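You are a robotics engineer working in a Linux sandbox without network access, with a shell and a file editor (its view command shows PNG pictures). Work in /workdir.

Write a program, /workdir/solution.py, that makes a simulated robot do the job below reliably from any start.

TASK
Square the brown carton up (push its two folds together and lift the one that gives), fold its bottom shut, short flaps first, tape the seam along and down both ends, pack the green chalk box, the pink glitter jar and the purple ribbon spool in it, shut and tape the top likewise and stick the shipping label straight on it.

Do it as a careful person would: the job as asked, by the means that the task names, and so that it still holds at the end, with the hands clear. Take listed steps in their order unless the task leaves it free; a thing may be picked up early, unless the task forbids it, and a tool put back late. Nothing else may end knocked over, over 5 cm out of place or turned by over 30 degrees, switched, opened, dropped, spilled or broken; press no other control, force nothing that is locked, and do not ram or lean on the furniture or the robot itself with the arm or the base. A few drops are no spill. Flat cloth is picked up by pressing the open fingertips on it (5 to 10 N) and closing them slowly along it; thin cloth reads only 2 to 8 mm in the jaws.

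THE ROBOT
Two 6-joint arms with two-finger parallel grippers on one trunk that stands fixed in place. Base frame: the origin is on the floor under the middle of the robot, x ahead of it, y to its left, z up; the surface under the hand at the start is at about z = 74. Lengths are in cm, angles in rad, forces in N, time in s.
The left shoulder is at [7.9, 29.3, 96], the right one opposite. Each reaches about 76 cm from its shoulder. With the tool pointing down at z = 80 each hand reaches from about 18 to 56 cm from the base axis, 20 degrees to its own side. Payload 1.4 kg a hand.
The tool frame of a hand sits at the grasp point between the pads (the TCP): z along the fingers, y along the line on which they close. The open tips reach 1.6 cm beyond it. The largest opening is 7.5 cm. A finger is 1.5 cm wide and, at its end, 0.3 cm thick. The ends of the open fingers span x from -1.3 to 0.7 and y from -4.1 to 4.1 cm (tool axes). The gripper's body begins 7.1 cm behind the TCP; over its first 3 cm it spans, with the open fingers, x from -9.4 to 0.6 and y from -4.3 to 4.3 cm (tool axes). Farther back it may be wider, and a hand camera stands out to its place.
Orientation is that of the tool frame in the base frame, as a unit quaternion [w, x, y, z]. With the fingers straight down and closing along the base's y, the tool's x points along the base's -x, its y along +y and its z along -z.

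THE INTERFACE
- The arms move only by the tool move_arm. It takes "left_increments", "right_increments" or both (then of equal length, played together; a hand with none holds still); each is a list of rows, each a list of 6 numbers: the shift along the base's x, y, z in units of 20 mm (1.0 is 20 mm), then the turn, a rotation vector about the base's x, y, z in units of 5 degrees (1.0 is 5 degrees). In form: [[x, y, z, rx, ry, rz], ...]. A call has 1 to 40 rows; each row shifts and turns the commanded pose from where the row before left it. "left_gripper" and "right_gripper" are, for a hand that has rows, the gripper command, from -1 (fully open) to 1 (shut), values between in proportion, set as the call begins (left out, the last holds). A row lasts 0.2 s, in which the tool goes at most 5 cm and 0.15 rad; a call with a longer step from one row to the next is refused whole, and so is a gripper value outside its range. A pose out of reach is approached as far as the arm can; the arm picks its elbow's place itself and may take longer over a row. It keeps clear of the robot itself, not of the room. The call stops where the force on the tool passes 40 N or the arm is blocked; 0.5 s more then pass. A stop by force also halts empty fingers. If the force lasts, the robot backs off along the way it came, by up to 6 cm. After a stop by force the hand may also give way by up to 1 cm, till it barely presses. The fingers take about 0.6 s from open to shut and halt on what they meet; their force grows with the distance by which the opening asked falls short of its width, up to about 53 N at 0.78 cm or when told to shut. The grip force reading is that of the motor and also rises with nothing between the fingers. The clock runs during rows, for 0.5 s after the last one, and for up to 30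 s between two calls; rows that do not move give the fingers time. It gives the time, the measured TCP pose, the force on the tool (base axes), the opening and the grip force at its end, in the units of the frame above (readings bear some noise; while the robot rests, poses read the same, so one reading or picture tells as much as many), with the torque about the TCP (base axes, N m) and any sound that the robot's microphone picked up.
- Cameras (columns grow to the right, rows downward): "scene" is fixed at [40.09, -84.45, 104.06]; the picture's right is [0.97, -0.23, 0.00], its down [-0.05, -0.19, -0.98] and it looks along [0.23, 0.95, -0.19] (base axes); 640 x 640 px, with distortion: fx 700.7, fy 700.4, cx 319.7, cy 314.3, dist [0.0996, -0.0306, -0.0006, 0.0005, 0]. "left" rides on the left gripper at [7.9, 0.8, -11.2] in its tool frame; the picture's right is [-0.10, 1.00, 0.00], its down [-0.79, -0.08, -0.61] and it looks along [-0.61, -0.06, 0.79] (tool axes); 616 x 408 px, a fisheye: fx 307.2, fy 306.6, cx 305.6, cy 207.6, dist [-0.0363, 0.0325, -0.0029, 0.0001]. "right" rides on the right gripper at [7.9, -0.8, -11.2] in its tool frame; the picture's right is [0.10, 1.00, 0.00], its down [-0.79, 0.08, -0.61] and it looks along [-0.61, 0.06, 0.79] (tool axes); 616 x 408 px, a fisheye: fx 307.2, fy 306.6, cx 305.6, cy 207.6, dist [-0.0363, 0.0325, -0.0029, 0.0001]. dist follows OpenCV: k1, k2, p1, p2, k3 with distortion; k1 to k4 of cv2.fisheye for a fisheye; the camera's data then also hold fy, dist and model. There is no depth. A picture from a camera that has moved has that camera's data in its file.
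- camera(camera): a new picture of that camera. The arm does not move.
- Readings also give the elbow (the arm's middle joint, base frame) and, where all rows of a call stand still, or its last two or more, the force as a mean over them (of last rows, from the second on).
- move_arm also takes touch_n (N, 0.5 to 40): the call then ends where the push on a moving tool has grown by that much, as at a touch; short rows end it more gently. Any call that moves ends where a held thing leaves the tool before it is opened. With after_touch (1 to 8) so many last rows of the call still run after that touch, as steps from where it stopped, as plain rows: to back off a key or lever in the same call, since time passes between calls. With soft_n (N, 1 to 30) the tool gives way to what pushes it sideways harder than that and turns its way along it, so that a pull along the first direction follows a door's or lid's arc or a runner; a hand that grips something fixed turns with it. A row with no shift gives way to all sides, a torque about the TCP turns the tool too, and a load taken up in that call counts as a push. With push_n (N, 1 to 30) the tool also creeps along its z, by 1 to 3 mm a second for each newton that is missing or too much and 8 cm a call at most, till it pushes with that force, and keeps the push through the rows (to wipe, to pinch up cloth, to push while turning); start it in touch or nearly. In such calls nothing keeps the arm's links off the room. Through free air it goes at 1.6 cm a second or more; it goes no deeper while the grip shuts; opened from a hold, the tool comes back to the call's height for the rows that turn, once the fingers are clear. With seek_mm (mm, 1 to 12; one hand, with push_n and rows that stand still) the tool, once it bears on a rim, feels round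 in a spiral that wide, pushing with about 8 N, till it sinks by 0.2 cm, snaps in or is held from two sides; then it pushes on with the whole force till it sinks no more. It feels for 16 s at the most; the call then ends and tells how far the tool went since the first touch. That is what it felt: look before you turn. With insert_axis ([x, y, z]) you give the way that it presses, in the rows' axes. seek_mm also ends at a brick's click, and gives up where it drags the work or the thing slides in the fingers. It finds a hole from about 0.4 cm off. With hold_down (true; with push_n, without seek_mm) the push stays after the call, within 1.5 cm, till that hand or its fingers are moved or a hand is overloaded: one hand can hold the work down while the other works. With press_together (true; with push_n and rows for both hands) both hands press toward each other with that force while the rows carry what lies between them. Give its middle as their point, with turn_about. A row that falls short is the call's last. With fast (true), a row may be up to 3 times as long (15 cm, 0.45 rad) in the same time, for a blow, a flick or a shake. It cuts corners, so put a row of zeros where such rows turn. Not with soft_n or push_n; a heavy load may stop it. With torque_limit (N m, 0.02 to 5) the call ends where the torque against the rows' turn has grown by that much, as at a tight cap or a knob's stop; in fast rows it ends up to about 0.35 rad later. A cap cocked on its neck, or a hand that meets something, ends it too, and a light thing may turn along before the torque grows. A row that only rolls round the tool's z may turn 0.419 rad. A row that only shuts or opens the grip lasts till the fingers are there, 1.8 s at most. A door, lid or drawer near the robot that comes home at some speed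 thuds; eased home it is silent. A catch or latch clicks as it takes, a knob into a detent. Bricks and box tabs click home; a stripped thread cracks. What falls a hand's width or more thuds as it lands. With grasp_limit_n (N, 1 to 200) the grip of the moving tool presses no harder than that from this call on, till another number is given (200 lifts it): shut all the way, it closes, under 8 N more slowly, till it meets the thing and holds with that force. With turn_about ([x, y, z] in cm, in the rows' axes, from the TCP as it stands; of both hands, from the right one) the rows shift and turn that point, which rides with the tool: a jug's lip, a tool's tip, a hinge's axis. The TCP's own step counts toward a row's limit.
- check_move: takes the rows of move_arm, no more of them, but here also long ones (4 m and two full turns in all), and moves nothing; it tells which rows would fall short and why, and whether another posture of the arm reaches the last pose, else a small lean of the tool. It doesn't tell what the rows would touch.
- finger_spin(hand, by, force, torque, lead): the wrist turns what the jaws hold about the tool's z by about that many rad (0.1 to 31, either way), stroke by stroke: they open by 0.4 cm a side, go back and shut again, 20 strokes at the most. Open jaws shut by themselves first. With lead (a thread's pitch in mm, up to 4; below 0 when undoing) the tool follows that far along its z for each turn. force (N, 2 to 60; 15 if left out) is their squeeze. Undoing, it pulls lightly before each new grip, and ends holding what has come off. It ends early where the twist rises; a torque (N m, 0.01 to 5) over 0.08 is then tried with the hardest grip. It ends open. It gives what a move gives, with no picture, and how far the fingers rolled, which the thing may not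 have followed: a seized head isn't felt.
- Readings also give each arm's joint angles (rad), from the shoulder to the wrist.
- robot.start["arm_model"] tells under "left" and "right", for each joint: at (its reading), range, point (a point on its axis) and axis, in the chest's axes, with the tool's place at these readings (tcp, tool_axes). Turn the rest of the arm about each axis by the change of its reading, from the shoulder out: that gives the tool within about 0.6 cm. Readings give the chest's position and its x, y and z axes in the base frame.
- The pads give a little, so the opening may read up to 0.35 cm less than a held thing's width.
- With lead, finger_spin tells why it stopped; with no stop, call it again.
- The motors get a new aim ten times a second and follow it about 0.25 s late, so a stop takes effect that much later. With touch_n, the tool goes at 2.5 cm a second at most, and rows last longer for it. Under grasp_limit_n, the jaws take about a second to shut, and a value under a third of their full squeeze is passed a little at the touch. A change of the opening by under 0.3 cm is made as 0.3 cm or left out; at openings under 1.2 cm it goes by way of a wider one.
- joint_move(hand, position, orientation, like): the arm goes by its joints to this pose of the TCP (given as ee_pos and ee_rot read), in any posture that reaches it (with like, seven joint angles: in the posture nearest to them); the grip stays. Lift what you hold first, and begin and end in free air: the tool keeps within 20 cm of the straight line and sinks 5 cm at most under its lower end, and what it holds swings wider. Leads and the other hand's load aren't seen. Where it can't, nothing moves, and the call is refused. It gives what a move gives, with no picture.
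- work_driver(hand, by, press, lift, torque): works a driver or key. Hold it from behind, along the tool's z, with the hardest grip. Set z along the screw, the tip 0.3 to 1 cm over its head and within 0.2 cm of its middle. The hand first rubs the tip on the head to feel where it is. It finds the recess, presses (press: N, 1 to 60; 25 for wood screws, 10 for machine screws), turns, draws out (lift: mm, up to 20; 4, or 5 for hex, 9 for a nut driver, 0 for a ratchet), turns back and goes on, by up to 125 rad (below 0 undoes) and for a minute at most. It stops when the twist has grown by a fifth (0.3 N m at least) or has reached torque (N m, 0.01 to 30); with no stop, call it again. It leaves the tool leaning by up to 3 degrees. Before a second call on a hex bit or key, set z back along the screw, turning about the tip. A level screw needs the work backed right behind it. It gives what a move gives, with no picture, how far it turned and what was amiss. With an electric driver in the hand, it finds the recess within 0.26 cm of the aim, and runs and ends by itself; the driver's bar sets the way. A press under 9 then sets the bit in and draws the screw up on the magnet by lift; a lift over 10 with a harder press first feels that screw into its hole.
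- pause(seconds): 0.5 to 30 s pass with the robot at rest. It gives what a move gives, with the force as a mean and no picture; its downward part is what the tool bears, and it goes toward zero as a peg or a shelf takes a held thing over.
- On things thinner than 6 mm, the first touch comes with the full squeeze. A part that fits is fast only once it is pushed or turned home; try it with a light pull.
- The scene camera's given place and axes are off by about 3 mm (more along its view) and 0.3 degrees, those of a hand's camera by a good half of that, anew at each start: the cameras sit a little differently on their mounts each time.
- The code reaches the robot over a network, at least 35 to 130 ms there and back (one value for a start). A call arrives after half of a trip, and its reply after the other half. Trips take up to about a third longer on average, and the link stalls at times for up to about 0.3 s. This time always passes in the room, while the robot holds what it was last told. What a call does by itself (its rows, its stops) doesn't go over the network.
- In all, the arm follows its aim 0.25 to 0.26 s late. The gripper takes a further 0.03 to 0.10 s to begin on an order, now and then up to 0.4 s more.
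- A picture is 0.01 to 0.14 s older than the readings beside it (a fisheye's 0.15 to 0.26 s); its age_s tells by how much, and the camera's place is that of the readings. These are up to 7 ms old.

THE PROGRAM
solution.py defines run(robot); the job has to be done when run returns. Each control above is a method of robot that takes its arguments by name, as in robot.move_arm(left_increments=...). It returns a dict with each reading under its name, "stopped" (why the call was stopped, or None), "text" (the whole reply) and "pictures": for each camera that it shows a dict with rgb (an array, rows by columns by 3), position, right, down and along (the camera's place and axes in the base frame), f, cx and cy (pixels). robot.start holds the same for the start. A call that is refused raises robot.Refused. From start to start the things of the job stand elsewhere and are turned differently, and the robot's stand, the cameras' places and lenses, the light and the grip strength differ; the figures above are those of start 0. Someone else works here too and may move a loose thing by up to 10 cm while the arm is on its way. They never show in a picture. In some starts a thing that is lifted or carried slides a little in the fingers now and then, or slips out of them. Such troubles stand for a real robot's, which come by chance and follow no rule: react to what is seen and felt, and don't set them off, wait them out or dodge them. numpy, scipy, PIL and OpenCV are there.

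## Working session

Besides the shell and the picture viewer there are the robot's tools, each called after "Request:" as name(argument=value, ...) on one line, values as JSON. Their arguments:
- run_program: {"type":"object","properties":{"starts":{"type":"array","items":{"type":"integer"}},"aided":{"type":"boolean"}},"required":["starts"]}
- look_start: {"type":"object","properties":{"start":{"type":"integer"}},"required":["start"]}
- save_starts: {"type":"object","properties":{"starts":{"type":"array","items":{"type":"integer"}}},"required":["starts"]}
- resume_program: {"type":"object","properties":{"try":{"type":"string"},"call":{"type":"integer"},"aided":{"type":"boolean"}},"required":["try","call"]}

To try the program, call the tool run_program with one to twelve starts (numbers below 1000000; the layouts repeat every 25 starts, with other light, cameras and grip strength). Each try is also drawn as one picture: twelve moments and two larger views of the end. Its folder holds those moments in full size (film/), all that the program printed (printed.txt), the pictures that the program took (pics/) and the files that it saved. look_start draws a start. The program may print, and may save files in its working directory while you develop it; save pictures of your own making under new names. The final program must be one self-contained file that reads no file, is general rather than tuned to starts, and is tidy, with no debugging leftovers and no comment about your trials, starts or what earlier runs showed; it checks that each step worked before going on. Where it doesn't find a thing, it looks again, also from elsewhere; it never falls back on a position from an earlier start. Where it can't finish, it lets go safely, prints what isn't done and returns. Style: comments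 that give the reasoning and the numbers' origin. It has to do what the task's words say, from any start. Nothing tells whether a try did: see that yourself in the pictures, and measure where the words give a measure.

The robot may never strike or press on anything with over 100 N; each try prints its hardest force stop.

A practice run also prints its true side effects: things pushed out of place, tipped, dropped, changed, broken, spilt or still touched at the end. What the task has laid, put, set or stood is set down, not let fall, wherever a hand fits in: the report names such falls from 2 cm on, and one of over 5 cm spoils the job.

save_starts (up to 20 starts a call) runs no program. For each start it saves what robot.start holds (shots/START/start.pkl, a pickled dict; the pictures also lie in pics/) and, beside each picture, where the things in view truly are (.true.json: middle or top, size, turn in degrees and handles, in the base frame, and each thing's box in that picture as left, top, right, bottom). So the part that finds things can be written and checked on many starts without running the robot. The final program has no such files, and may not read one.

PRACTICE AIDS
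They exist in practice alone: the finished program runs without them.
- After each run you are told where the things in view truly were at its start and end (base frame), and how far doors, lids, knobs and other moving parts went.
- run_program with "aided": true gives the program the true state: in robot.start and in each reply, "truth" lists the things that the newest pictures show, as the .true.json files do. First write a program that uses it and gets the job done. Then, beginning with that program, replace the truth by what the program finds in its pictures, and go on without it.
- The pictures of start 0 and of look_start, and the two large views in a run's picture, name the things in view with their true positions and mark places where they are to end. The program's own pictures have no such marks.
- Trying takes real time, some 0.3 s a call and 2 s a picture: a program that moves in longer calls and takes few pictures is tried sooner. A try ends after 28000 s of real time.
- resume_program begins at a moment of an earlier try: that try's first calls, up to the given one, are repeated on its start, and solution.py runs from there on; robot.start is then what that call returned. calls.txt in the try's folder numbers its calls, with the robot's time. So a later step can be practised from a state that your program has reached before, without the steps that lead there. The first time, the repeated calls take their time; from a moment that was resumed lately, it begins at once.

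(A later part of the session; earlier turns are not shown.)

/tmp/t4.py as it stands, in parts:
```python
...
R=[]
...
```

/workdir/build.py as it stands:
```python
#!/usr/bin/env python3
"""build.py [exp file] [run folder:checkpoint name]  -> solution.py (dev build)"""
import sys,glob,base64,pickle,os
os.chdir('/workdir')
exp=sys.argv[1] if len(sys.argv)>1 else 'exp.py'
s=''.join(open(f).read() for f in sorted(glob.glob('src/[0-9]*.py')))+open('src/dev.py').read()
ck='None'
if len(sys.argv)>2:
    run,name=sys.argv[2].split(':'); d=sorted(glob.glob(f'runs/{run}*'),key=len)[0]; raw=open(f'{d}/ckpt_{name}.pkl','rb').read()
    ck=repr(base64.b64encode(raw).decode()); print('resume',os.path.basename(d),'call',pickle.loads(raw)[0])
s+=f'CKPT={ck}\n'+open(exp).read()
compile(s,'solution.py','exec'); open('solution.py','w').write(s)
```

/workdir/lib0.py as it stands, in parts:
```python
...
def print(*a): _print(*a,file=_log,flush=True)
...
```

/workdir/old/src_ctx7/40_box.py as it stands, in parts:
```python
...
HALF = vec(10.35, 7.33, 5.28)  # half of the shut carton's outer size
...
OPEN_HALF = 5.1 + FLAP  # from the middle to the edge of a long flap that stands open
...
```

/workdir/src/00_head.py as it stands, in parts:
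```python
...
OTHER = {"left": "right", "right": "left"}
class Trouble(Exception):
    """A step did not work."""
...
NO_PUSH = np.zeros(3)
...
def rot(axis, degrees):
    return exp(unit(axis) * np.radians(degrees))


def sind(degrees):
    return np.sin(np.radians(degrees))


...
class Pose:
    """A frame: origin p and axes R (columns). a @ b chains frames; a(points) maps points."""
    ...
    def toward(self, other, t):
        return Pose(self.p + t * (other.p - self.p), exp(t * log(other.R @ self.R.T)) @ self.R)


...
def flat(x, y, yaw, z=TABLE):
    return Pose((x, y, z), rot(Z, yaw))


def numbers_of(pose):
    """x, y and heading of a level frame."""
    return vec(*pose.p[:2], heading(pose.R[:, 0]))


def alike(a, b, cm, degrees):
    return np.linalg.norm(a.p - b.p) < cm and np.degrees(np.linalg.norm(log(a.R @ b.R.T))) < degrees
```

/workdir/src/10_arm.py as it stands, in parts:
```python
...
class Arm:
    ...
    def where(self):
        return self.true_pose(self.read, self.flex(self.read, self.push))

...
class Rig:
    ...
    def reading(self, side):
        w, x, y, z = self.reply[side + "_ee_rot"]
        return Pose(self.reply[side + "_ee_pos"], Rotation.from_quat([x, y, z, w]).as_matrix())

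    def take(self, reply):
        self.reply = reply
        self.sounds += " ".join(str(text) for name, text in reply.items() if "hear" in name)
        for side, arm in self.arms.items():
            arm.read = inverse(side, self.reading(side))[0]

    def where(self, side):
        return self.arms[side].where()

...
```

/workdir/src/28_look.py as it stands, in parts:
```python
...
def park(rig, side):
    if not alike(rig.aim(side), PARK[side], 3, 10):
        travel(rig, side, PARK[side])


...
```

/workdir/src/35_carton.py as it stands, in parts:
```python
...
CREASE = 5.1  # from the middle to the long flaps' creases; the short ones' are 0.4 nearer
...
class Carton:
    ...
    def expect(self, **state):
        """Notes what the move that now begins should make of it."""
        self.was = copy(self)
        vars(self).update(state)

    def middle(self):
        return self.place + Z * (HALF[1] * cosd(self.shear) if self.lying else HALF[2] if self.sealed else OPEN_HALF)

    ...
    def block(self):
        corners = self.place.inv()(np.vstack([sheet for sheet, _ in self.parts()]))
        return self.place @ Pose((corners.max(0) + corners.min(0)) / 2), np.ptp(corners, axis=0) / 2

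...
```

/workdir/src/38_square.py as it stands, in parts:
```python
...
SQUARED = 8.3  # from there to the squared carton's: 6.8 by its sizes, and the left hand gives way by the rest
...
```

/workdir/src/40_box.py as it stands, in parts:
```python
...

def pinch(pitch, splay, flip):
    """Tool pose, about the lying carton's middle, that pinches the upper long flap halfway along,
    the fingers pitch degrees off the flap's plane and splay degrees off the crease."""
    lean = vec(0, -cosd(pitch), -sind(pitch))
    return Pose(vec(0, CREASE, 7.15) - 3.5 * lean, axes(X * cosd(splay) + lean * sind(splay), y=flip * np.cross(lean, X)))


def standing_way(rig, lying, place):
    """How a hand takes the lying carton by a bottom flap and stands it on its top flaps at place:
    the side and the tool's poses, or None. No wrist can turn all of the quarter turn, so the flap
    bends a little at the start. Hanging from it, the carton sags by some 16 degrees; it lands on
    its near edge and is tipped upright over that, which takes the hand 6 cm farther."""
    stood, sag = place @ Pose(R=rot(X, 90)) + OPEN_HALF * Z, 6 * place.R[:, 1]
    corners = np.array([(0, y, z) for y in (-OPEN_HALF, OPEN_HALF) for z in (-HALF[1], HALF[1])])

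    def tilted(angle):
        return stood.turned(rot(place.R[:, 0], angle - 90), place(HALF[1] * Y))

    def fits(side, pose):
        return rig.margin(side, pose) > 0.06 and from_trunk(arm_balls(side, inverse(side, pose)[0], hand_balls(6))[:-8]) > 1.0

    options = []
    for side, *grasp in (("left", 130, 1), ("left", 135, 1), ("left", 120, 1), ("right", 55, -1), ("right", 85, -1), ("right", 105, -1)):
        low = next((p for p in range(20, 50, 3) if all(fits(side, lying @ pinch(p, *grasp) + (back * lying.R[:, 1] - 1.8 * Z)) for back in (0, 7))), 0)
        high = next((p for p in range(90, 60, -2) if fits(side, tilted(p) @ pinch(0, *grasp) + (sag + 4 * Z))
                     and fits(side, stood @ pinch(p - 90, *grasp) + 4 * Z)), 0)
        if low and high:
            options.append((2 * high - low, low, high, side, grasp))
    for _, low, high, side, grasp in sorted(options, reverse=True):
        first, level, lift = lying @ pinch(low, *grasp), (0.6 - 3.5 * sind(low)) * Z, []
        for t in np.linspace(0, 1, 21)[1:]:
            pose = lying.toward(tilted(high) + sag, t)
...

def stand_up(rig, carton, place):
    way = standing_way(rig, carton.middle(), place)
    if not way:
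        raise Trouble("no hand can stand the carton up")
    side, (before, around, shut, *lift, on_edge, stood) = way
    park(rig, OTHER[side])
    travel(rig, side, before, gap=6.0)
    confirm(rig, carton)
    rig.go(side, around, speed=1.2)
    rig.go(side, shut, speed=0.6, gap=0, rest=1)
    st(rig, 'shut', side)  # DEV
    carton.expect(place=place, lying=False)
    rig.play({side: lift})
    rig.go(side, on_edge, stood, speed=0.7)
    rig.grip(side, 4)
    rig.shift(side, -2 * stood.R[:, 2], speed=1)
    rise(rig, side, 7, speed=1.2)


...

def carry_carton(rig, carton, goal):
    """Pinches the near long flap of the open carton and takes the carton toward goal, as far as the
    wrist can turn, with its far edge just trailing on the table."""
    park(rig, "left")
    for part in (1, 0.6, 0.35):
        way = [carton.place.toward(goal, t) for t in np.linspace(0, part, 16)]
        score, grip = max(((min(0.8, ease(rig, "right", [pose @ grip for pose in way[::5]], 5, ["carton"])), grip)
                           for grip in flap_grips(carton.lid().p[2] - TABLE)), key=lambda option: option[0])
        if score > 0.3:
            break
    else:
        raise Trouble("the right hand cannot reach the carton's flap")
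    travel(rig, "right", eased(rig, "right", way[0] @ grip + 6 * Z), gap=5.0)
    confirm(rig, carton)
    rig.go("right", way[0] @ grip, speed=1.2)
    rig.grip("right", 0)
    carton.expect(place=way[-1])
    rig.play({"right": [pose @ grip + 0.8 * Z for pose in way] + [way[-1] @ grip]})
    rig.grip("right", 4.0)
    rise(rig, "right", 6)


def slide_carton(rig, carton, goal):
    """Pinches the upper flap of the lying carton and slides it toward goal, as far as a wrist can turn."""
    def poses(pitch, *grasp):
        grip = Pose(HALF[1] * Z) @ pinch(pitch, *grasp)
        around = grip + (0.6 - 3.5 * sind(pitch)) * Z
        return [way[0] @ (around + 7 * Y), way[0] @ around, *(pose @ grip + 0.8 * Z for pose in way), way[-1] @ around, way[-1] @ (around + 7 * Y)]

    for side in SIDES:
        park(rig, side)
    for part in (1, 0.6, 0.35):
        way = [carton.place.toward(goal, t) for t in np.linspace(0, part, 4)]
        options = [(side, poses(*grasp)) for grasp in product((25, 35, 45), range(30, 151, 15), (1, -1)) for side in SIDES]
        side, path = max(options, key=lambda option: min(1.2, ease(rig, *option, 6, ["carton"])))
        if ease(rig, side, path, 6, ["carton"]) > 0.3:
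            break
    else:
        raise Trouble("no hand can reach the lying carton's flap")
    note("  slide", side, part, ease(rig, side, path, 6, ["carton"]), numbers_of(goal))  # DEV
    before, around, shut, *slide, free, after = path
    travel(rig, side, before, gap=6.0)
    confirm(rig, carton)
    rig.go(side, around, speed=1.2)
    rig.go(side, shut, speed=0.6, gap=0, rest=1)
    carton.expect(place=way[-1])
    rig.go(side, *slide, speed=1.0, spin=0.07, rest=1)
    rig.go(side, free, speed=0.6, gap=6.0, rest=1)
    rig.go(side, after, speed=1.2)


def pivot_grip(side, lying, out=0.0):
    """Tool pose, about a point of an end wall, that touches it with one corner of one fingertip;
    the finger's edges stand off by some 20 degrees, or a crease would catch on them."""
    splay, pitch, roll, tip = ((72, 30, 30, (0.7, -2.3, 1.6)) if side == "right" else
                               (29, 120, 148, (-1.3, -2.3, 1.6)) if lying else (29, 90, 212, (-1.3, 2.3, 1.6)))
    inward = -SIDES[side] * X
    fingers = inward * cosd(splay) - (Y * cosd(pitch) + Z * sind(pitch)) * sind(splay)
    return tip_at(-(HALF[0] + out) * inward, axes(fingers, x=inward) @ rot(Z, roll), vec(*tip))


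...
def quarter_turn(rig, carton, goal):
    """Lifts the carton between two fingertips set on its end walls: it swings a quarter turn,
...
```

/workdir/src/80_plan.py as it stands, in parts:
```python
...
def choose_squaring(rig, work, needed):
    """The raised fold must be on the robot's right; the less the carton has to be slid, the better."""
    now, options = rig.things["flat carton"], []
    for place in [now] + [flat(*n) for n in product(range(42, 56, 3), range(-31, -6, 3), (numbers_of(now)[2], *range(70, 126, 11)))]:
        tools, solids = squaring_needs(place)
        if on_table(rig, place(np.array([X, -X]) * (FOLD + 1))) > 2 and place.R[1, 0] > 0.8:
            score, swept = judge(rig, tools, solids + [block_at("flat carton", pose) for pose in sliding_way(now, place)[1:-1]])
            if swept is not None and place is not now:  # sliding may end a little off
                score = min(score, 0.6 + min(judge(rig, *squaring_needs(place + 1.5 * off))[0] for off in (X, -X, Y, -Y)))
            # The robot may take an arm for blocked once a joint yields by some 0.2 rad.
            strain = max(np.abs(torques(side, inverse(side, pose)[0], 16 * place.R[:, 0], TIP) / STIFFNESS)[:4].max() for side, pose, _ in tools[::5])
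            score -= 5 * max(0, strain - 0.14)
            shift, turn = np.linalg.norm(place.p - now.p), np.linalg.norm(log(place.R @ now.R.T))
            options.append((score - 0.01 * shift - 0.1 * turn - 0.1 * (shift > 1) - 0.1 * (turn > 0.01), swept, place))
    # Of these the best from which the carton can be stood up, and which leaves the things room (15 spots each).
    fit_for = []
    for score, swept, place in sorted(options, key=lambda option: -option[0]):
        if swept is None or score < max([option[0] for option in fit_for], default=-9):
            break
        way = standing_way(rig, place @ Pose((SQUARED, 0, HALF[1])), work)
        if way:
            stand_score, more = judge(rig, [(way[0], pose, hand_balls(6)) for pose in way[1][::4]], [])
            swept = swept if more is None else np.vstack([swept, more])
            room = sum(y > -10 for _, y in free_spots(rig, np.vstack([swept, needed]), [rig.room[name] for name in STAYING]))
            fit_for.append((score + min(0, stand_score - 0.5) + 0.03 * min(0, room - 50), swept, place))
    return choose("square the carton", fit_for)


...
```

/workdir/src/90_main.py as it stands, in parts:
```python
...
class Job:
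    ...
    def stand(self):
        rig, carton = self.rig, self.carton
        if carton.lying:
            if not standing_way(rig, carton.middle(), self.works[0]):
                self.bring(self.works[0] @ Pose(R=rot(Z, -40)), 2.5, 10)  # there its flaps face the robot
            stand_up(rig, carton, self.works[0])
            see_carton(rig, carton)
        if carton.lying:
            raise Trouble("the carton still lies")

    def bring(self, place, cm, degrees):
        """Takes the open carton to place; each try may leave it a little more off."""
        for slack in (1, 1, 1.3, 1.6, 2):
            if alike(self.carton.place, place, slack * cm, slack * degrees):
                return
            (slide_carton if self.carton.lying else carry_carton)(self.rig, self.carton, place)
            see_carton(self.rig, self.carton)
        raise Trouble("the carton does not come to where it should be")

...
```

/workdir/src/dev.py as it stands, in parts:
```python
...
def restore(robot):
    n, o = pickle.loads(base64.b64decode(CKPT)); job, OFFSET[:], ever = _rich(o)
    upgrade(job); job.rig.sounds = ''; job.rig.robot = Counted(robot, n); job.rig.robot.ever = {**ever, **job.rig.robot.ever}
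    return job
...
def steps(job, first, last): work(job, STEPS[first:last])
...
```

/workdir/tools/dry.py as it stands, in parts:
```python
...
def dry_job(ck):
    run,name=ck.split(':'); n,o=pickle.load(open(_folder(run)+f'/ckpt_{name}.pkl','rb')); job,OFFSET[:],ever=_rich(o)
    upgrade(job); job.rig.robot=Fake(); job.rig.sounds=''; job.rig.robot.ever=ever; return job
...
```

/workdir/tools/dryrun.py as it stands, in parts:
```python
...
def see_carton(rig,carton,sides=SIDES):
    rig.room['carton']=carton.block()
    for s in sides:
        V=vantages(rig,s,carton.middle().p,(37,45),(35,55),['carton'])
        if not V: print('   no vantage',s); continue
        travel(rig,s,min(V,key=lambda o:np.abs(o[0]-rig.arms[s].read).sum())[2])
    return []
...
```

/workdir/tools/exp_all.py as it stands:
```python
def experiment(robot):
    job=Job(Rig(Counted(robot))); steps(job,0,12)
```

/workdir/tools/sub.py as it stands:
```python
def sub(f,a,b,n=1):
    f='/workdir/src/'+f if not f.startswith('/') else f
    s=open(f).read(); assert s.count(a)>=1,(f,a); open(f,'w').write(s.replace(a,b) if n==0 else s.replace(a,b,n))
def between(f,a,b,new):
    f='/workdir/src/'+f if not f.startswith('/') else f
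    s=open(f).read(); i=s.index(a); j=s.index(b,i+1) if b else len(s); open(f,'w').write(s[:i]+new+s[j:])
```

```bash
cd /workdir; cat > /tmp/e.py <<'EOF'
exec(open('/workdir/tools/sub.py').read())
between('40_box.py','def slide_carton(rig, carton, goal):','def pivot_grip(side, lying, out=0.0):','')
between('40_box.py','def standing_way(rig, lying, place):','    def tilted(angle):','''def standing_way(rig, carton, place):
    """How a hand takes the lying carton by a flap and stands it on its far end at place: the side
    and the tool's poses, or None. No wrist can turn all of the quarter turn, so the flap bends a
    little at the start. Hanging from it, the carton sags by some 16 degrees; it lands on its near
    edge and is tipped upright over that, which takes the hand farther."""
    lying, foot = carton.middle(), HALF[2] if carton.sealed else OPEN_HALF
    stood, sag = place @ Pose(R=rot(X, 90)) + foot * Z, (foot + CREASE + 3.5) * sind(16) * place.R[:, 1]
    corners = np.array([(0, y, z) for y in (-foot, OPEN_HALF) for z in (-HALF[1], HALF[1])])

''')
sub('40_box.py','''    for side, *grasp in (("left", 130, 1), ("left", 135, 1), ("left", 120, 1), ("right", 55, -1), ("right", 85, -1), ("right", 105, -1)):
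''','''    for side, *grasp in FLAP_PINCHES:
''')
sub('40_box.py','''def pinch(pitch, splay, flip):''','''# Side, splay and flip, as for pinch; in all of them the wide side of the palm is clear of the carton.
FLAP_PINCHES = ([("left", splay, 1) for splay in (120, 130, 135)] + [("right", splay, -1) for splay in (55, 85, 105)]
                + [("right", splay, 1) for splay in (80, 100, 120)])


def pinch(pitch, splay, flip):''')
between('40_box.py','def stand_up(rig, carton, place):','    park(rig, OTHER[side])','''def stand_up(rig, carton, places):
    """Stands the carton up at the first of the places that a hand can manage."""
    for place in places:
        if way := standing_way(rig, carton, place):
            break
    else:
        raise Trouble("no hand can stand the carton up")
    side, (before, around, shut, *lift, on_edge, stood) = way
''')
sub('80_plan.py','standing_way(rig, place @ Pose((SQUARED, 0, HALF[1])), work)','standing_way(rig, Carton(place @ Pose(SQUARED * X)), work)')
sub('90_main.py','''            if not standing_way(rig, carton.middle(), self.works[0]):
                self.bring(self.works[0] @ Pose(R=rot(Z, -40)), 2.5, 10)  # there its flaps face the robot
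            stand_up(rig, carton, self.works[0])
''','''            # All the way from the work place to the packing place is clear.
            stand_up(rig, carton, [self.works[0].toward(self.packing, t) for t in (0, 0.33, 0.67, 1)])
''')
sub('90_main.py','''(slide_carton if self.carton.lying else carry_carton)(''','''carry_carton(''')
sub('90_main.py','''        """Takes the open carton to place; each try may leave it a little more off."""''','''        """Carries the open carton to place; each try may leave it a little more off."""''')
sub('90_main.py','''does not come to where it should be''','''does not come to stand where it should''')
sub('90_main.py','''            if carton.lying:
                self.bring(halfway, 3.5, 10)
            quarter_turn(rig, carton, self.works[0] if carton.lying else halfway)
            see_carton(rig, carton)
''','''            if carton.lying and not alike(carton.place, halfway, 5, 15):  # both hands cannot get at it there
                self.stand()
            else:
                quarter_turn(rig, carton, self.works[0] if carton.lying else halfway)
                see_carton(rig, carton)
''')
EOF
python3 /tmp/e.py; sed -n 1,70p src/40_box.py | grep -n "def " ; cat > exp.py <<'EOF'
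def experiment(robot):
    job=restore(robot); steps(job,3,5)
EOF
./build.py exp.py 098_start121:3; LAST=5 python3 tools/dryrun.py 098_start121:3 | cut -c1-200; cat > /tmp/t.py <<'EOF'
exec(open('/workdir/tools/dry.py').read())
for k in (100,101,102,103,104,105,106,107,111,119):
    job=dry_job(f'098_start{k}:3'); print(k,numbers_of(job.carton.place),end=' '); standing_way(job.rig,job.carton,job.works[0])
EOF
python3 /tmp/t.py; grep -h "^  stand " runs/098_start10[0-7]/log.txt runs/098_start11[19]/log.txt | uniq | tr '\n' ';'
```

```text
10:def pinch(pitch, splay, flip):
17:def standing_way(rig, carton, place):
26:    def tilted(angle):
29:    def fits(side, pose):
52:def stand_up(rig, carton, places):
resume 098_start121 call 141
== 098_start121:3
-- stand it up 0
  stand 26 82 right [55, -1]
-- fold its bottom 124
  dry#29 fold_short:56  l m=0.90 arm=-0.6 r m=0.58 arm=-0.5
  dry#30 fold_short:56  l m=0.90 arm=-2.4 r m=0.64 arm=-1.2
  dry#31 fold_short:56  l m=0.85 arm=-2.5 r m=0.72 arm=-1.4
  dry#32 fold_short:71  l m=0.87 arm=-0.7 r m=0.66 arm=-2.0
  dry#33 fold_short:72  l m=0.70 arm=-0.1 r m=0.38 arm=-1.8
time 3 rows 491
100 [ 47.8 -12.4  78.4]   stand 23 90 left [135, 1]
101 [ 49.5 -12.8  83.3]   stand 23 90 left [135, 1]
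102 [47.4 -7.3 88.8]   stand 23 80 right [105, -1]
103 [ 45.7 -10.5  93.7]   stand 26 90 left [135, 1]
104 [ 44.4 -14.7  69.7]   stand 23 90 left [135, 1]
105 [41.5 -7.4 93.5]   stand 29 86 right [105, -1]
106 [ 49.5 -18.2  81.9]   stand 20 90 left [135, 1]
107 [42.  -5.3 92.6]   stand 38 90 left [135, 1]
111 [ 42.  -17.1  85.8]   stand 38 90 left [135, 1]
119 [ 42.1 -13.8  92.8]   stand 38 90 left [135, 1]
  stand 23 90 left [130, 1];  stand 23 90 left [135, 1];  stand 23 80 right [105, -1];  stand 26 90 left [135, 1];  stand 23 90 left [130, 1];  stand 23 90 left [135, 1];  stand 29 86 right [105, -1];  stand 23 90 left [135, 1];  stand 20 90 left [135, 1];  stand 23 90 left [135, 1];  stand 41 90 left [135, 1];  stand 38 90 left [135, 1];  stand 41 90 left [135, 1];  stand 38 90 left [135, 1];  stand 41 90 left [135, 1];  stand 38 90 left [135, 1];
```

Request:
resume_program(try="098_start121", call=141, aided=true)

```text
start 121: the program ran to its end; ended at 477 s after 93 calls; force stops 0; side effects: none; picture: runs/102_start121/film.png
truly, at the start (base frame, cm): brown carton middle [49.4, -13.1, 74.2], turned -99.0 degrees; green chalk box middle [36.9, 4.6, 75.2], turned 36.0 degrees; brown carton inside top [45.0, -12.4, 81.3], turned -99.0 degrees; pink glitter jar middle [32.5, -6.3, 75.8], turned 153.0 degrees; purple ribbon spool middle [51.0, 6.9, 75.4], turned -62.0 degrees; shipping label middle [64.7, 2.7, 81.5], turned -64.0 degrees; brown carton back bottom flap middle [38.7, -25.5, 75.1], turned to 0.0 degrees (shut 90.0, open 0.0); brown carton left bottom flap middle [41.7, -8.8, 74.8], turned to 0.0 degrees (shut 90.0, open 0.0); brown carton front bottom flap middle [40.9, -11.7, 74.2], turned to 0.0 degrees (shut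 90.0, open 0.0); brown carton right bottom flap middle [38.6, -28.6, 74.4], turned to -0.0 degrees (shut 90.0, open 0.0); brown carton back wall middle [47.2, -26.9, 75.1], turned to 178.0 degrees (shut 90.0, open 0.0); brown carton left wall middle [49.9, -10.1, 74.8], turned to 2.0 degrees (shut 90.0, open 0.0); brown carton back top flap middle [55.8, -28.2, 75.1], turned to 0.0 degrees (shut 90.0, open 0.0); brown carton left top flap middle [58.0, -11.4, 74.8], turned to 0.0 degrees (shut 90.0, open 0.0); brown carton front top flap middle [57.9, -14.4, 74.2], turned to 0.0 degrees (shut 90.0, open 0.0); label feeder middle [67.6, 4.2, 77.7], turned -64.0 degrees
truly, at the end (base frame, cm): brown carton middle [41.7, -19.5, 86.1], turned -47.0 degrees; green chalk box middle [33.2, 27.6, 75.2], turned -1.0 degrees; brown carton inside top [46.9, -14.6, 90.6], turned -47.0 degrees; pink glitter jar middle [39.0, 19.3, 75.8], turned 179.0 degrees; purple ribbon spool middle [45.3, 27.3, 75.4], turned 18.0 degrees; shipping label middle [64.7, 2.7, 81.5], turned -64.0 degrees; brown carton front bottom flap middle [43.4, -17.9, 93.9], turned to 40.4 degrees (shut 90.0, open 0.0); brown carton left bottom flap middle [42.5, -10.0, 90.9], turned to 89.0 degrees (shut 90.0, open 0.0); brown carton left wall middle [40.1, -7.3, 86.1], turned to 88.2 degrees (shut 90.0, open 0.0); brown carton right bottom flap middle [51.7, -19.5, 91.0], turned to 87.7 degrees (shut 90.0, open 0.0); brown carton back bottom flap middle [50.8, -11.6, 93.9], turned to 40.4 degrees (shut 90.0, open 0.0); brown carton right wall middle [54.1, -22.1, 86.1], turned to 88.2 degrees (shut 90.0, open 0.0); brown carton left top flap middle [40.1, -7.3, 77.9], turned to -0.0 degrees (shut 90.0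, open 0.0); brown carton back wall middle [52.5, -10.0, 86.1], turned to 91.8 degrees (shut 90.0, open 0.0); brown carton front top flap middle [41.8, -19.5, 77.5], turned to 0.3 degrees (shut 90.0, open 0.0); brown carton right top flap middle [54.1, -22.2, 77.9], turned to 0.0 degrees (shut 90.0, open 0.0)
truly, parts that move: brown carton back bottom flap turns from 90 (shut) to 0 (open) degrees: 0 at the start, -16.3 to 76.5 on the way, 40.4 at the end; brown carton left bottom flap turns from 90 (shut) to 0 (open) degrees: 0 at the start, 0 to 147.9 on the way, 89 at the end; brown carton front bottom flap turns from 90 (shut) to 0 (open) degrees: 0 at the start, -2.7 to 75.5 on the way, 40.4 at the end; brown carton right bottom flap turns from 90 (shut) to 0 (open) degrees: -0 at the start, -0 to 145.1 on the way, 87.7 at the end; brown carton back wall turns from 90 (shut) to 0 (open) degrees: 178 at the start, 87.7 to 178 on the way, 91.8 at the end; brown carton left wall turns from 90 (shut) to 0 (open) degrees: 2 at the start, 2 to 92.3 on the way, 88.2 at the end; brown carton back top flap turns from 90 (shut) to 0 (open) degrees: 0 at the start, 0 to 1 on the way, 1 at the end; brown carton left top flap turns from 90 (shut) to 0 (open) degrees: 0 at the start, 0 to 0 on the way, -0 at the end
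The carton is packed, taped and labelled.
```

```bash
cd /workdir; cut -c1-200 runs/102_start121/log.txt | grep -v "behind\|astride" | head -20; cat > exp.py <<'EOF'
def experiment(robot):
    job=restore(robot); rig=job.rig; rig.robot.n=321; rig.take(robot.start)
    for side,arm in rig.arms.items():
        arm.push=NO_PUSH; arm.way=np.zeros(6); arm.trim=np.zeros(6); arm.told,arm.aim,arm.sure=rig.reading(side),arm.where(),False
    job.carton.expect(place=flat(39.9,-21.1,135.4),lying=True,flaps=np.zeros(4),taped=False,sealed=True); rig.room['carton']=job.carton.block()
    steps(job,6,8)
EOF
./build.py exp.py 098_start104:6
```

```text
  stand 26 82 right [55, -1]
#146 shut r tip 37.5 5.1 91.0 lag 0.3 -0.1 0.5 (0 -1 0) F (0 -1 -3) g 0.26
  #156 SEE 42.0 -10.3 104.8 S sh -0 (-10 0 10 -5) q 0.92 | err 0.4 -0.2 0.0 3 wall 88.3 B 0,0,0,1 T 0,0,1,-
CKPT 4 156 323.3
===== 4 fold its bottom
  #169 SEE 46.5 -13.9 137.3 S sh 2 (0 0 5 0) q 0.95 | err 0.3 -0.1 0.0 -1 wall 87.5 B 0,0,0,1 T 0,-,1,0
  confirm [ 1.1 -1.8 -1.2] 0.97 0.91
  #191 SEE 45.2 -14.8 132.4 S sh -0 (80 90 0 0) q 0.92 | err 0.2 0.0 0.0 0 wall 89.2 B 89,87,-1,1 T 0,0,0,-
  #204 SEE 46.5 -13.7 135.9 S sh 2 (80 90 0 0) q 0.95 | err 0.2 0.1 0.0 -0 wall 88.3 B 89,87,1,1 T 0,-,0,1
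  confirm [ 1.  -1.8  0.2] 0.97 0.91
#209 shut l tip 46.2 -3.7 96.1 lag -0.0 -0.1 -0.1 (0 0 0) F (-2 2 1) g 0.26
  #211  box 46.1 -13.5 86.1 yaw 135 z (0 0 -10) wall 88.9 B 89,89,1,76 T 0,-,0,1
  #219 SEE 46.4 -13.7 134.4 S sh 1 (80 90 0 40) q 0.94 | err 0.1 0.2 0.0 1 wall 88.5 B 89,87,1,41 T 0,0,0,-
  confirm [ 1.1 -2.1  1.1] 0.96 0.9
#224 shut l tip 36.1 -13.4 96.1 lag 0.1 -0.1 -0.2 (0 0 0) F (-2 3 1) g 0.25
  #226  box 46.2 -13.7 86.3 yaw 133 z (0 0 -10) wall 88.7 B 89,88,76,40 T 0,-,0,0
  #234 SEE 46.5 -13.7 134.3 S sh 2 (80 90 40 40) q 0.94 | err 0.1 0.1 0.0 -1 wall 88.2 B 89,88,40,40 T 0,0,0,-
CKPT 5 234 476.5
===== 5 tape its bottom
resume 098_start104 call 306
```

Request:
resume_program(try="098_start104", call=321, aided=true)

```text
start 104: the program ran to its end; ended at 903 s after 133 calls; force stops 0; side effects: purple ribbon spool was let fall 2 cm into its place; picture: runs/103_start104/film.png
truly, at the start (base frame, cm): brown carton middle [44.4, -12.4, 74.2], turned -110.0 degrees; green chalk box middle [51.5, 4.0, 75.2], turned -89.0 degrees; brown carton inside top [40.2, -10.9, 81.3], turned -110.0 degrees; pink glitter jar middle [28.8, 22.2, 75.8], turned 65.0 degrees; purple ribbon spool middle [59.9, 6.8, 75.4], turned -165.0 degrees; shipping label middle [53.8, 17.5, 81.5], turned -90.0 degrees; brown carton front bottom flap middle [36.2, -9.5, 74.2], turned to 0.0 degrees (shut 90.0, open 0.0); brown carton left bottom flap middle [37.6, -6.8, 74.8], turned to 0.0 degrees (shut 90.0, open 0.0); brown carton back bottom flap middle [31.5, -22.7, 75.1], turned to 0.0 degrees (shut 90.0, open 0.0); brown carton left wall middle [45.4, -9.6, 74.8], turned to 2.0 degrees (shut 90.0, open 0.0); brown carton right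 bottom flap middle [30.9, -25.7, 74.4], turned to -0.0 degrees (shut 90.0, open 0.0); brown carton back wall middle [39.6, -25.6, 75.1], turned to 178.0 degrees (shut 90.0, open 0.0); brown carton left top flap middle [53.1, -12.4, 74.8], turned to 0.0 degrees (shut 90.0, open 0.0); brown carton front top flap middle [52.5, -15.3, 74.2], turned to 0.0 degrees (shut 90.0, open 0.0); brown carton back top flap middle [47.8, -28.5, 75.1], turned to 0.0 degrees (shut 90.0, open 0.0); label feeder middle [57.1, 17.5, 77.7], turned -90.0 degrees
truly, at the end (base frame, cm): brown carton middle [40.6, -9.7, 79.2], turned -132.0 degrees; green chalk box middle [31.8, -9.0, 75.9], turned 49.0 degrees; brown carton inside top [35.2, -4.9, 74.8], turned -132.0 degrees; pink glitter jar middle [37.2, -4.7, 76.4], turned 70.0 degrees; purple ribbon spool middle [39.0, 0.5, 76.2], turned -10.0 degrees; shipping label middle [53.8, 17.5, 81.5], turned -90.0 degrees; brown carton right top flap middle [28.4, -12.5, 87.5], turned to -0.1 degrees (shut 90.0, open 0.0); brown carton left top flap middle [42.0, 2.7, 87.5], turned to -0.0 degrees (shut 90.0, open 0.0); brown carton back top flap middle [29.9, -0.2, 87.9], turned to 0.1 degrees (shut 90.0, open 0.0); brown carton front top flap middle [40.7, -9.8, 87.9], turned to -1.8 degrees (shut 90.0, open 0.0); brown carton right wall middle [28.4, -12.5, 79.2], turned to 89.8 degrees (shut 90.0, open 0.0); brown carton left wall middle [42.0, 2.7, 79.2], turned to 89.8 degrees (shut 90.0, open 0.0); brown carton back wall middle [29.9, -0.2, 79.2], turned to 90.2 degrees (shut 90.0, open 0.0); brown carton right bottom flap middle [30.8, -9.9, 74.6], turned to 89.9 degrees (shut 90.0, open 0.0); brown carton left bottom flap middle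 [39.6, 0.0, 74.6], turned to 89.9 degrees (shut 90.0, open 0.0); brown carton back bottom flap middle [32.5, -2.5, 74.2], turned to 90.1 degrees (shut 90.0, open 0.0)
truly, parts that move: brown carton front bottom flap turns from 90 (shut) to 0 (open) degrees: 0 at the start, -2.1 to 90.3 on the way, 90.2 at the end; brown carton left bottom flap turns from 90 (shut) to 0 (open) degrees: 0 at the start, 0 to 146.8 on the way, 89.9 at the end; brown carton back bottom flap turns from 90 (shut) to 0 (open) degrees: 0 at the start, -12.3 to 90.3 on the way, 90.1 at the end; brown carton left wall turns from 90 (shut) to 0 (open) degrees: 2 at the start, 2 to 135 on the way, 89.8 at the end; brown carton right bottom flap turns from 90 (shut) to 0 (open) degrees: -0 at the start, -0 to 139.5 on the way, 89.9 at the end; brown carton back wall turns from 90 (shut) to 0 (open) degrees: 178 at the start, 45 to 178 on the way, 90.2 at the end; brown carton left top flap turns from 90 (shut) to 0 (open) degrees: 0 at the start, 0 to 0 on the way, -0 at the end; brown carton front top flap turns from 90 (shut) to 0 (open) degrees: 0 at the start, -35.7 to 7.4 on the way, -1.8 at the end
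The carton is packed, taped and labelled.
```

```bash
cd /workdir; cut -c1-200 runs/103_start104/log.txt | head -12
cp tools/exp_all.py exp.py; ./build.py
```

```text
  stand 47 84 right [100, 1]
  catch up 322 left False [-0.1 -0.3  0.6] [ 0.6  0.2 -0.6]
#327 shut r tip 36.2 -25.6 92.1 lag 0.5 0.4 1.2 (2 -3 -1) F (0 1 0) g 0.26
  #337 SEE 46.6 -13.8 133.5 S sh -2 (0 5 0 0) q 0.96 | err 0.1 -0.3 -0.1 1 wall 89.8 B -,90,90,90 T 0,0,-2,1
CKPT 7 337 693.8
===== 7 pack it
  #350 SEE 35.2 -4.5 49.4 S sh 2 (0 0 0 0) q 0.96 | err 0.5 0.2 -0.1 -1 wall 89.8 B -,90,90,90 T 0,0,-2,0
  hover 353 chalk box [-0.5  0.   0.9] 0.69
      err 0.4 0.8 yaw 1.9
  hover 359 chalk box [ 3.8  7.9 88.2] 0.66
      err 2.1 2.8 yaw -89.9
  sees chalk box [26.7 37.7 80.4] 0.69 2
```

Request:
run_program(starts=[106,108,109,110,113,116,131,132,146,129,136,149], aided=true)

```text
start 106: the program ran to its end; ended at 1408 s after 715 calls; force stops 0; side effects: none; picture: runs/104_start106/film.png
truly, at the start (base frame, cm): brown carton middle [46.2, -15.0, 74.2], turned -60.0 degrees; green chalk box middle [31.3, 0.6, 75.2], turned -85.0 degrees; brown carton inside top [42.4, -17.3, 81.3], turned -60.0 degrees; pink glitter jar middle [44.8, 2.6, 75.8], turned -121.0 degrees; purple ribbon spool middle [38.6, 14.2, 75.4], turned -69.0 degrees; shipping label middle [48.5, 21.2, 81.5], turned -107.0 degrees; brown carton left bottom flap middle [37.6, -16.6, 74.8], turned to 0.0 degrees (shut 90.0, open 0.0); brown carton front bottom flap middle [38.8, -19.4, 74.2], turned to 0.0 degrees (shut 90.0, open 0.0); brown carton left wall middle [44.7, -12.4, 74.8], turned to 2.0 degrees (shut 90.0, open 0.0); brown carton back bottom flap middle [45.9, -31.4, 75.1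], turned to 0.0 degrees (shut 90.0, open 0.0); brown carton right bottom flap middle [47.8, -33.8, 74.4], turned to -0.0 degrees (shut 90.0, open 0.0); brown carton back wall middle [53.3, -27.1, 75.1], turned to 178.0 degrees (shut 90.0, open 0.0); brown carton left top flap middle [51.8, -8.2, 74.8], turned to 0.0 degrees (shut 90.0, open 0.0); brown carton right wall middle [54.9, -29.7, 74.4], turned to 2.0 degrees (shut 90.0, open 0.0); brown carton front top flap middle [53.7, -10.6, 74.2], turned to 0.0 degrees (shut 90.0, open 0.0); brown carton back top flap middle [60.8, -22.7, 75.1], turned to 0.0 degrees (shut 90.0, open 0.0)
truly, at the end (base frame, cm): brown carton middle [54.6, -10.6, 79.2], turned -42.0 degrees; shipping label middle [47.5, -21.6, 84.6], turned -131.0 degrees; blue tape gun middle [50.1, -50.7, 76.9], turned 24.0 degrees; brown carton back wall middle [44.9, -21.2, 79.2], turned to 89.4 degrees (shut 90.0, open 0.0); brown carton back top flap middle [47.3, -18.5, 84.3], turned to 90.2 degrees (shut 90.0, open 0.0); label feeder middle [40.6, 18.2, 77.7], turned -96.0 degrees; brown carton right top flap middle [54.7, -20.3, 83.8], turned to 91.1 degrees (shut 90.0, open 0.0)
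truly, parts that move: brown carton left bottom flap turns from 90 (shut) to 0 (open) degrees: 0 at the start, 0 to 146 on the way, 89.7 at the end; brown carton front bottom flap turns from 90 (shut) to 0 (open) degrees: 0 at the start, -1.5 to 90.4 on the way, 90 at the end; brown carton left wall turns from 90 (shut) to 0 (open) degrees: 2 at the start, 2 to 135 on the way, 90.6 at the end; brown carton back bottom flap turns from 90 (shut) to 0 (open) degrees: 0 at the start, -13.9 to 90.4 on the way, 90 at the end; brown carton right bottom flap turns from 90 (shut) to 0 (open) degrees: -0 at the start, -0 to 151.6 on the way, 89.7 at the end; brown carton back wall turns from 90 (shut) to 0 (open) degrees: 178 at the start, 45 to 178 on the way, 89.4 at the end; brown carton left top flap turns from 90 (shut) to 0 (open) degrees: 0 at the start, 0 to 130.2 on the way, 89.9 at the end; brown carton right wall turns from 90 (shut) to 0 (open) degrees: 2 at the start, 2 to 135 on the way, 90.6 at the end
The label sticks, but not straight.
The carton is packed, taped and labelled.

start 108: the program ran to its end; ended at 1328 s after 649 calls; force stops 0; side effects: none; picture: runs/104_start108/film.png
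truly, at the start (base frame, cm): brown carton middle [47.0, -15.0, 74.2], turned -90.0 degrees; green chalk box middle [43.2, 24.5, 75.2], turned 86.0 degrees; brown carton inside top [42.5, -15.0, 81.3], turned -90.0 degrees; pink glitter jar middle [36.2, 15.4, 75.8], turned -156.0 degrees; purple ribbon spool middle [64.9, 1.5, 75.4], turned -24.0 degrees; shipping label middle [58.8, 12.5, 81.5], turned -90.0 degrees; brown carton left bottom flap middle [38.8, -12.0, 74.8], turned to 0.0 degrees (shut 90.0, open 0.0); brown carton front bottom flap middle [38.4, -15.0, 74.2], turned to 0.0 degrees (shut 90.0, open 0.0); brown carton left wall middle [47.0, -12.0, 74.8], turned to 2.0 degrees (shut 90.0, open 0.0); brown carton back bottom flap middle [38.4, -29.0, 75.1], turned to 0.0 degrees (shut 90.0, open 0.0); brown carton right bottom flap middle [38.8, -32.0, 74.4], turned to -0.0 degrees (shut 90.0, open 0.0); brown carton back wall middle [47.0, -29.0, 75.1], turned to 178.0 degrees (shut 90.0, open 0.0); brown carton left top flap middle [55.2, -12.0, 74.8], turned to 0.0 degrees (shut 90.0, open 0.0); brown carton front top flap middle [55.6, -15.0, 74.2], turned to 0.0 degrees (shut 90.0, open 0.0); brown carton right wall middle [47.0, -32.0, 74.4], turned to 2.0 degrees (shut 90.0, open 0.0); brown carton back top flap middle [55.6, -29.0, 75.1], turned to 0.0 degrees (shut 90.0, open 0.0)
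truly, at the end (base frame, cm): brown carton middle [52.8, -14.5, 79.2], turned -41.0 degrees; shipping label middle [45.9, -22.5, 84.5], turned -133.0 degrees; blue tape gun middle [51.3, -55.7, 76.9], turned 10.0 degrees; brown carton back wall middle [43.4, -25.4, 79.2], turned to 90.9 degrees (shut 90.0, open 0.0); brown carton back top flap middle [45.8, -22.7, 84.3], turned to 90.1 degrees (shut 90.0, open 0.0); brown carton right top flap middle [53.0, -24.4, 83.9], turned to 89.9 degrees (shut 90.0, open 0.0); brown carton left top flap middle [43.2, -15.5, 83.9], turned to 89.9 degrees (shut 90.0, open 0.0); brown carton back bottom flap middle [45.8, -22.7, 74.2], turned to 90.0 degrees (shut 90.0, open 0.0); brown carton right wall middle [55.7, -26.7, 79.2], turned to 89.1 degrees (shut 90.0, open 0.0); brown carton front top flap middle [50.4, -17.2, 84.3], turned to 90.2 degrees (shut 90.0, open 0.0)
truly, parts that move: brown carton left bottom flap turns from 90 (shut) to 0 (open) degrees: 0 at the start, 0 to 147.2 on the way, 89.7 at the end; brown carton front bottom flap turns from 90 (shut) to 0 (open) degrees: 0 at the start, -2 to 90.3 on the way, 90 at the end; brown carton left wall turns from 90 (shut) to 0 (open) degrees: 2 at the start, 2 to 135 on the way, 89.1 at the end; brown carton back bottom flap turns from 90 (shut) to 0 (open) degrees: 0 at the start, -15.8 to 90.3 on the way, 90 at the end; brown carton right bottom flap turns from 90 (shut) to 0 (open) degrees: -0 at the start, -0 to 140.3 on the way, 89.7 at the end; brown carton back wall turns from 90 (shut) to 0 (open) degrees: 178 at the start, 45 to 178 on the way, 90.9 at the end; brown carton left top flap turns from 90 (shut) to 0 (open) degrees: 0 at the start, 0 to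 145.7 on the way, 89.9 at the end; brown carton front top flap turns from 90 (shut) to 0 (open) degrees: 0 at the start, -0.1 to 90.3 on the way, 90.2 at the end
The carton is packed, taped and labelled.

start 109: the program ran to its end; ended at 1497 s after 746 calls; force stops 0; side effects: none; picture: runs/104_start109/film.png
truly, at the start (base frame, cm): brown carton middle [50.5, -19.1, 74.2], turned -76.0 degrees; green chalk box middle [48.4, -1.4, 75.2], turned -62.0 degrees; brown carton inside top [46.2, -20.2, 81.3], turned -76.0 degrees; pink glitter jar middle [51.3, 19.7, 75.8], turned 153.0 degrees; purple ribbon spool middle [51.3, 10.7, 75.4], turned 125.0 degrees; shipping label middle [69.1, 12.0, 81.5], turned -67.0 degrees; brown carton left bottom flap middle [41.8, -18.2, 74.8], turned to 0.0 degrees (shut 90.0, open 0.0); brown carton front bottom flap middle [42.1, -21.2, 74.2], turned to 0.0 degrees (shut 90.0, open 0.0); brown carton left wall middle [49.8, -16.2, 74.8], turned to 2.0 degrees (shut 90.0, open 0.0); brown carton back bottom flap middle [45.6, -34.8, 75.1], turned to 0.0 degrees (shut 90.0, open 0.0); brown carton right bottom flap middle [46.7, -37.6, 74.4], turned to -0.0 degrees (shut 90.0, open 0.0); brown carton back wall middle [53.9, -32.7, 75.1], turned to 178.0 degrees (shut 90.0, open 0.0); brown carton left top flap middle [57.8, -14.2, 74.8], turned to 0.0 degrees (shut 90.0, open 0.0); brown carton front top flap middle [58.9, -17.0, 74.2], turned to 0.0 degrees (shut 90.0, open 0.0); brown carton right wall middle [54.7, -35.6, 74.4], turned to 2.0 degrees (shut 90.0, open 0.0); brown carton back top flap middle [62.3, -30.5, 75.1], turned to 0.0 degrees (shut 90.0, open 0.0)
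truly, at the end (base frame, cm): brown carton middle [56.0, -10.7, 79.2], turned -41.0 degrees; shipping label middle [49.3, -18.4, 84.5], turned -132.0 degrees; brown carton back wall middle [46.7, -21.7, 79.2], turned to 90.4 degrees (shut 90.0, open 0.0); brown carton back top flap middle [49.0, -19.0, 84.3], turned to 90.1 degrees (shut 90.0, open 0.0)
truly, parts that move: brown carton left bottom flap turns from 90 (shut) to 0 (open) degrees: 0 at the start, 0 to 146.1 on the way, 89.7 at the end; brown carton front bottom flap turns from 90 (shut) to 0 (open) degrees: 0 at the start, -2.2 to 90.3 on the way, 90 at the end; brown carton left wall turns from 90 (shut) to 0 (open) degrees: 2 at the start, 2 to 135 on the way, 89.6 at the end; brown carton back bottom flap turns from 90 (shut) to 0 (open) degrees: 0 at the start, -15.3 to 90.3 on the way, 90 at the end; brown carton right bottom flap turns from 90 (shut) to 0 (open) degrees: -0 at the start, -0 to 142.6 on the way, 89.7 at the end; brown carton back wall turns from 90 (shut) to 0 (open) degrees: 178 at the start, 45 to 178 on the way, 90.4 at the end; brown carton left top flap turns from 90 (shut) to 0 (open) degrees: 0 at the start, 0 to 146.1 on the way, 89.9 at the end; brown carton front top flap turns from 90 (shut) to 0 (open) degrees: 0 at the start, -0.2 to 90.3 on the way, 90.3 at the end
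Could not fold its bottom: row 7 (row 7: the arm would meet the other arm; short by 1.0 cm and 0.07 rad)
Could not stick the label on: the label is not in the fingers
Could not stick the label on: the label is not in the fingers
The carton is packed, taped and labelled.

start 110: the program ran to its end; ended at 1036 s after 518 calls; force stops 0; side effects: none; picture: runs/104_start110/film.png
truly, at the start (base frame, cm): brown carton middle [49.2, -19.2, 74.2], turned -106.0 degrees; green chalk box middle [48.7, 8.8, 75.2], turned -13.0 degrees; brown carton inside top [44.9, -18.0, 81.3], turned -106.0 degrees; pink glitter jar middle [35.9, 12.8, 75.8], turned 70.0 degrees; purple ribbon spool middle [43.0, 20.8, 75.4], turned 109.0 degrees; shipping label middle [61.8, 13.7, 81.5], turned -65.0 degrees; brown carton front bottom flap middle [40.9, -16.8, 74.2], turned to 0.0 degrees (shut 90.0, open 0.0); brown carton left bottom flap middle [42.1, -14.0, 74.8], turned to 0.0 degrees (shut 90.0, open 0.0); brown carton back bottom flap middle [37.1, -30.3, 75.1], turned to 0.0 degrees (shut 90.0, open 0.0); brown carton right bottom flap middle [36.6, -33.3, 74.4], turned to -0.0 degrees (shut 90.0, open 0.0); brown carton left wall middle [50.1, -16.3, 74.8], turned to 2.0 degrees (shut 90.0, open 0.0); brown carton back wall middle [45.4, -32.6, 75.1], turned to 178.0 degrees (shut 90.0, open 0.0); brown carton left top flap middle [58.0, -18.6, 74.8], turned to 0.0 degrees (shut 90.0, open 0.0); brown carton front top flap middle [57.5, -21.6, 74.2], turned to 0.0 degrees (shut 90.0, open 0.0); brown carton back top flap middle [53.7, -35.0, 75.1], turned to 0.0 degrees (shut 90.0, open 0.0); leaflet middle [74.3, -20.0, 87.3], turned -105.0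 degrees
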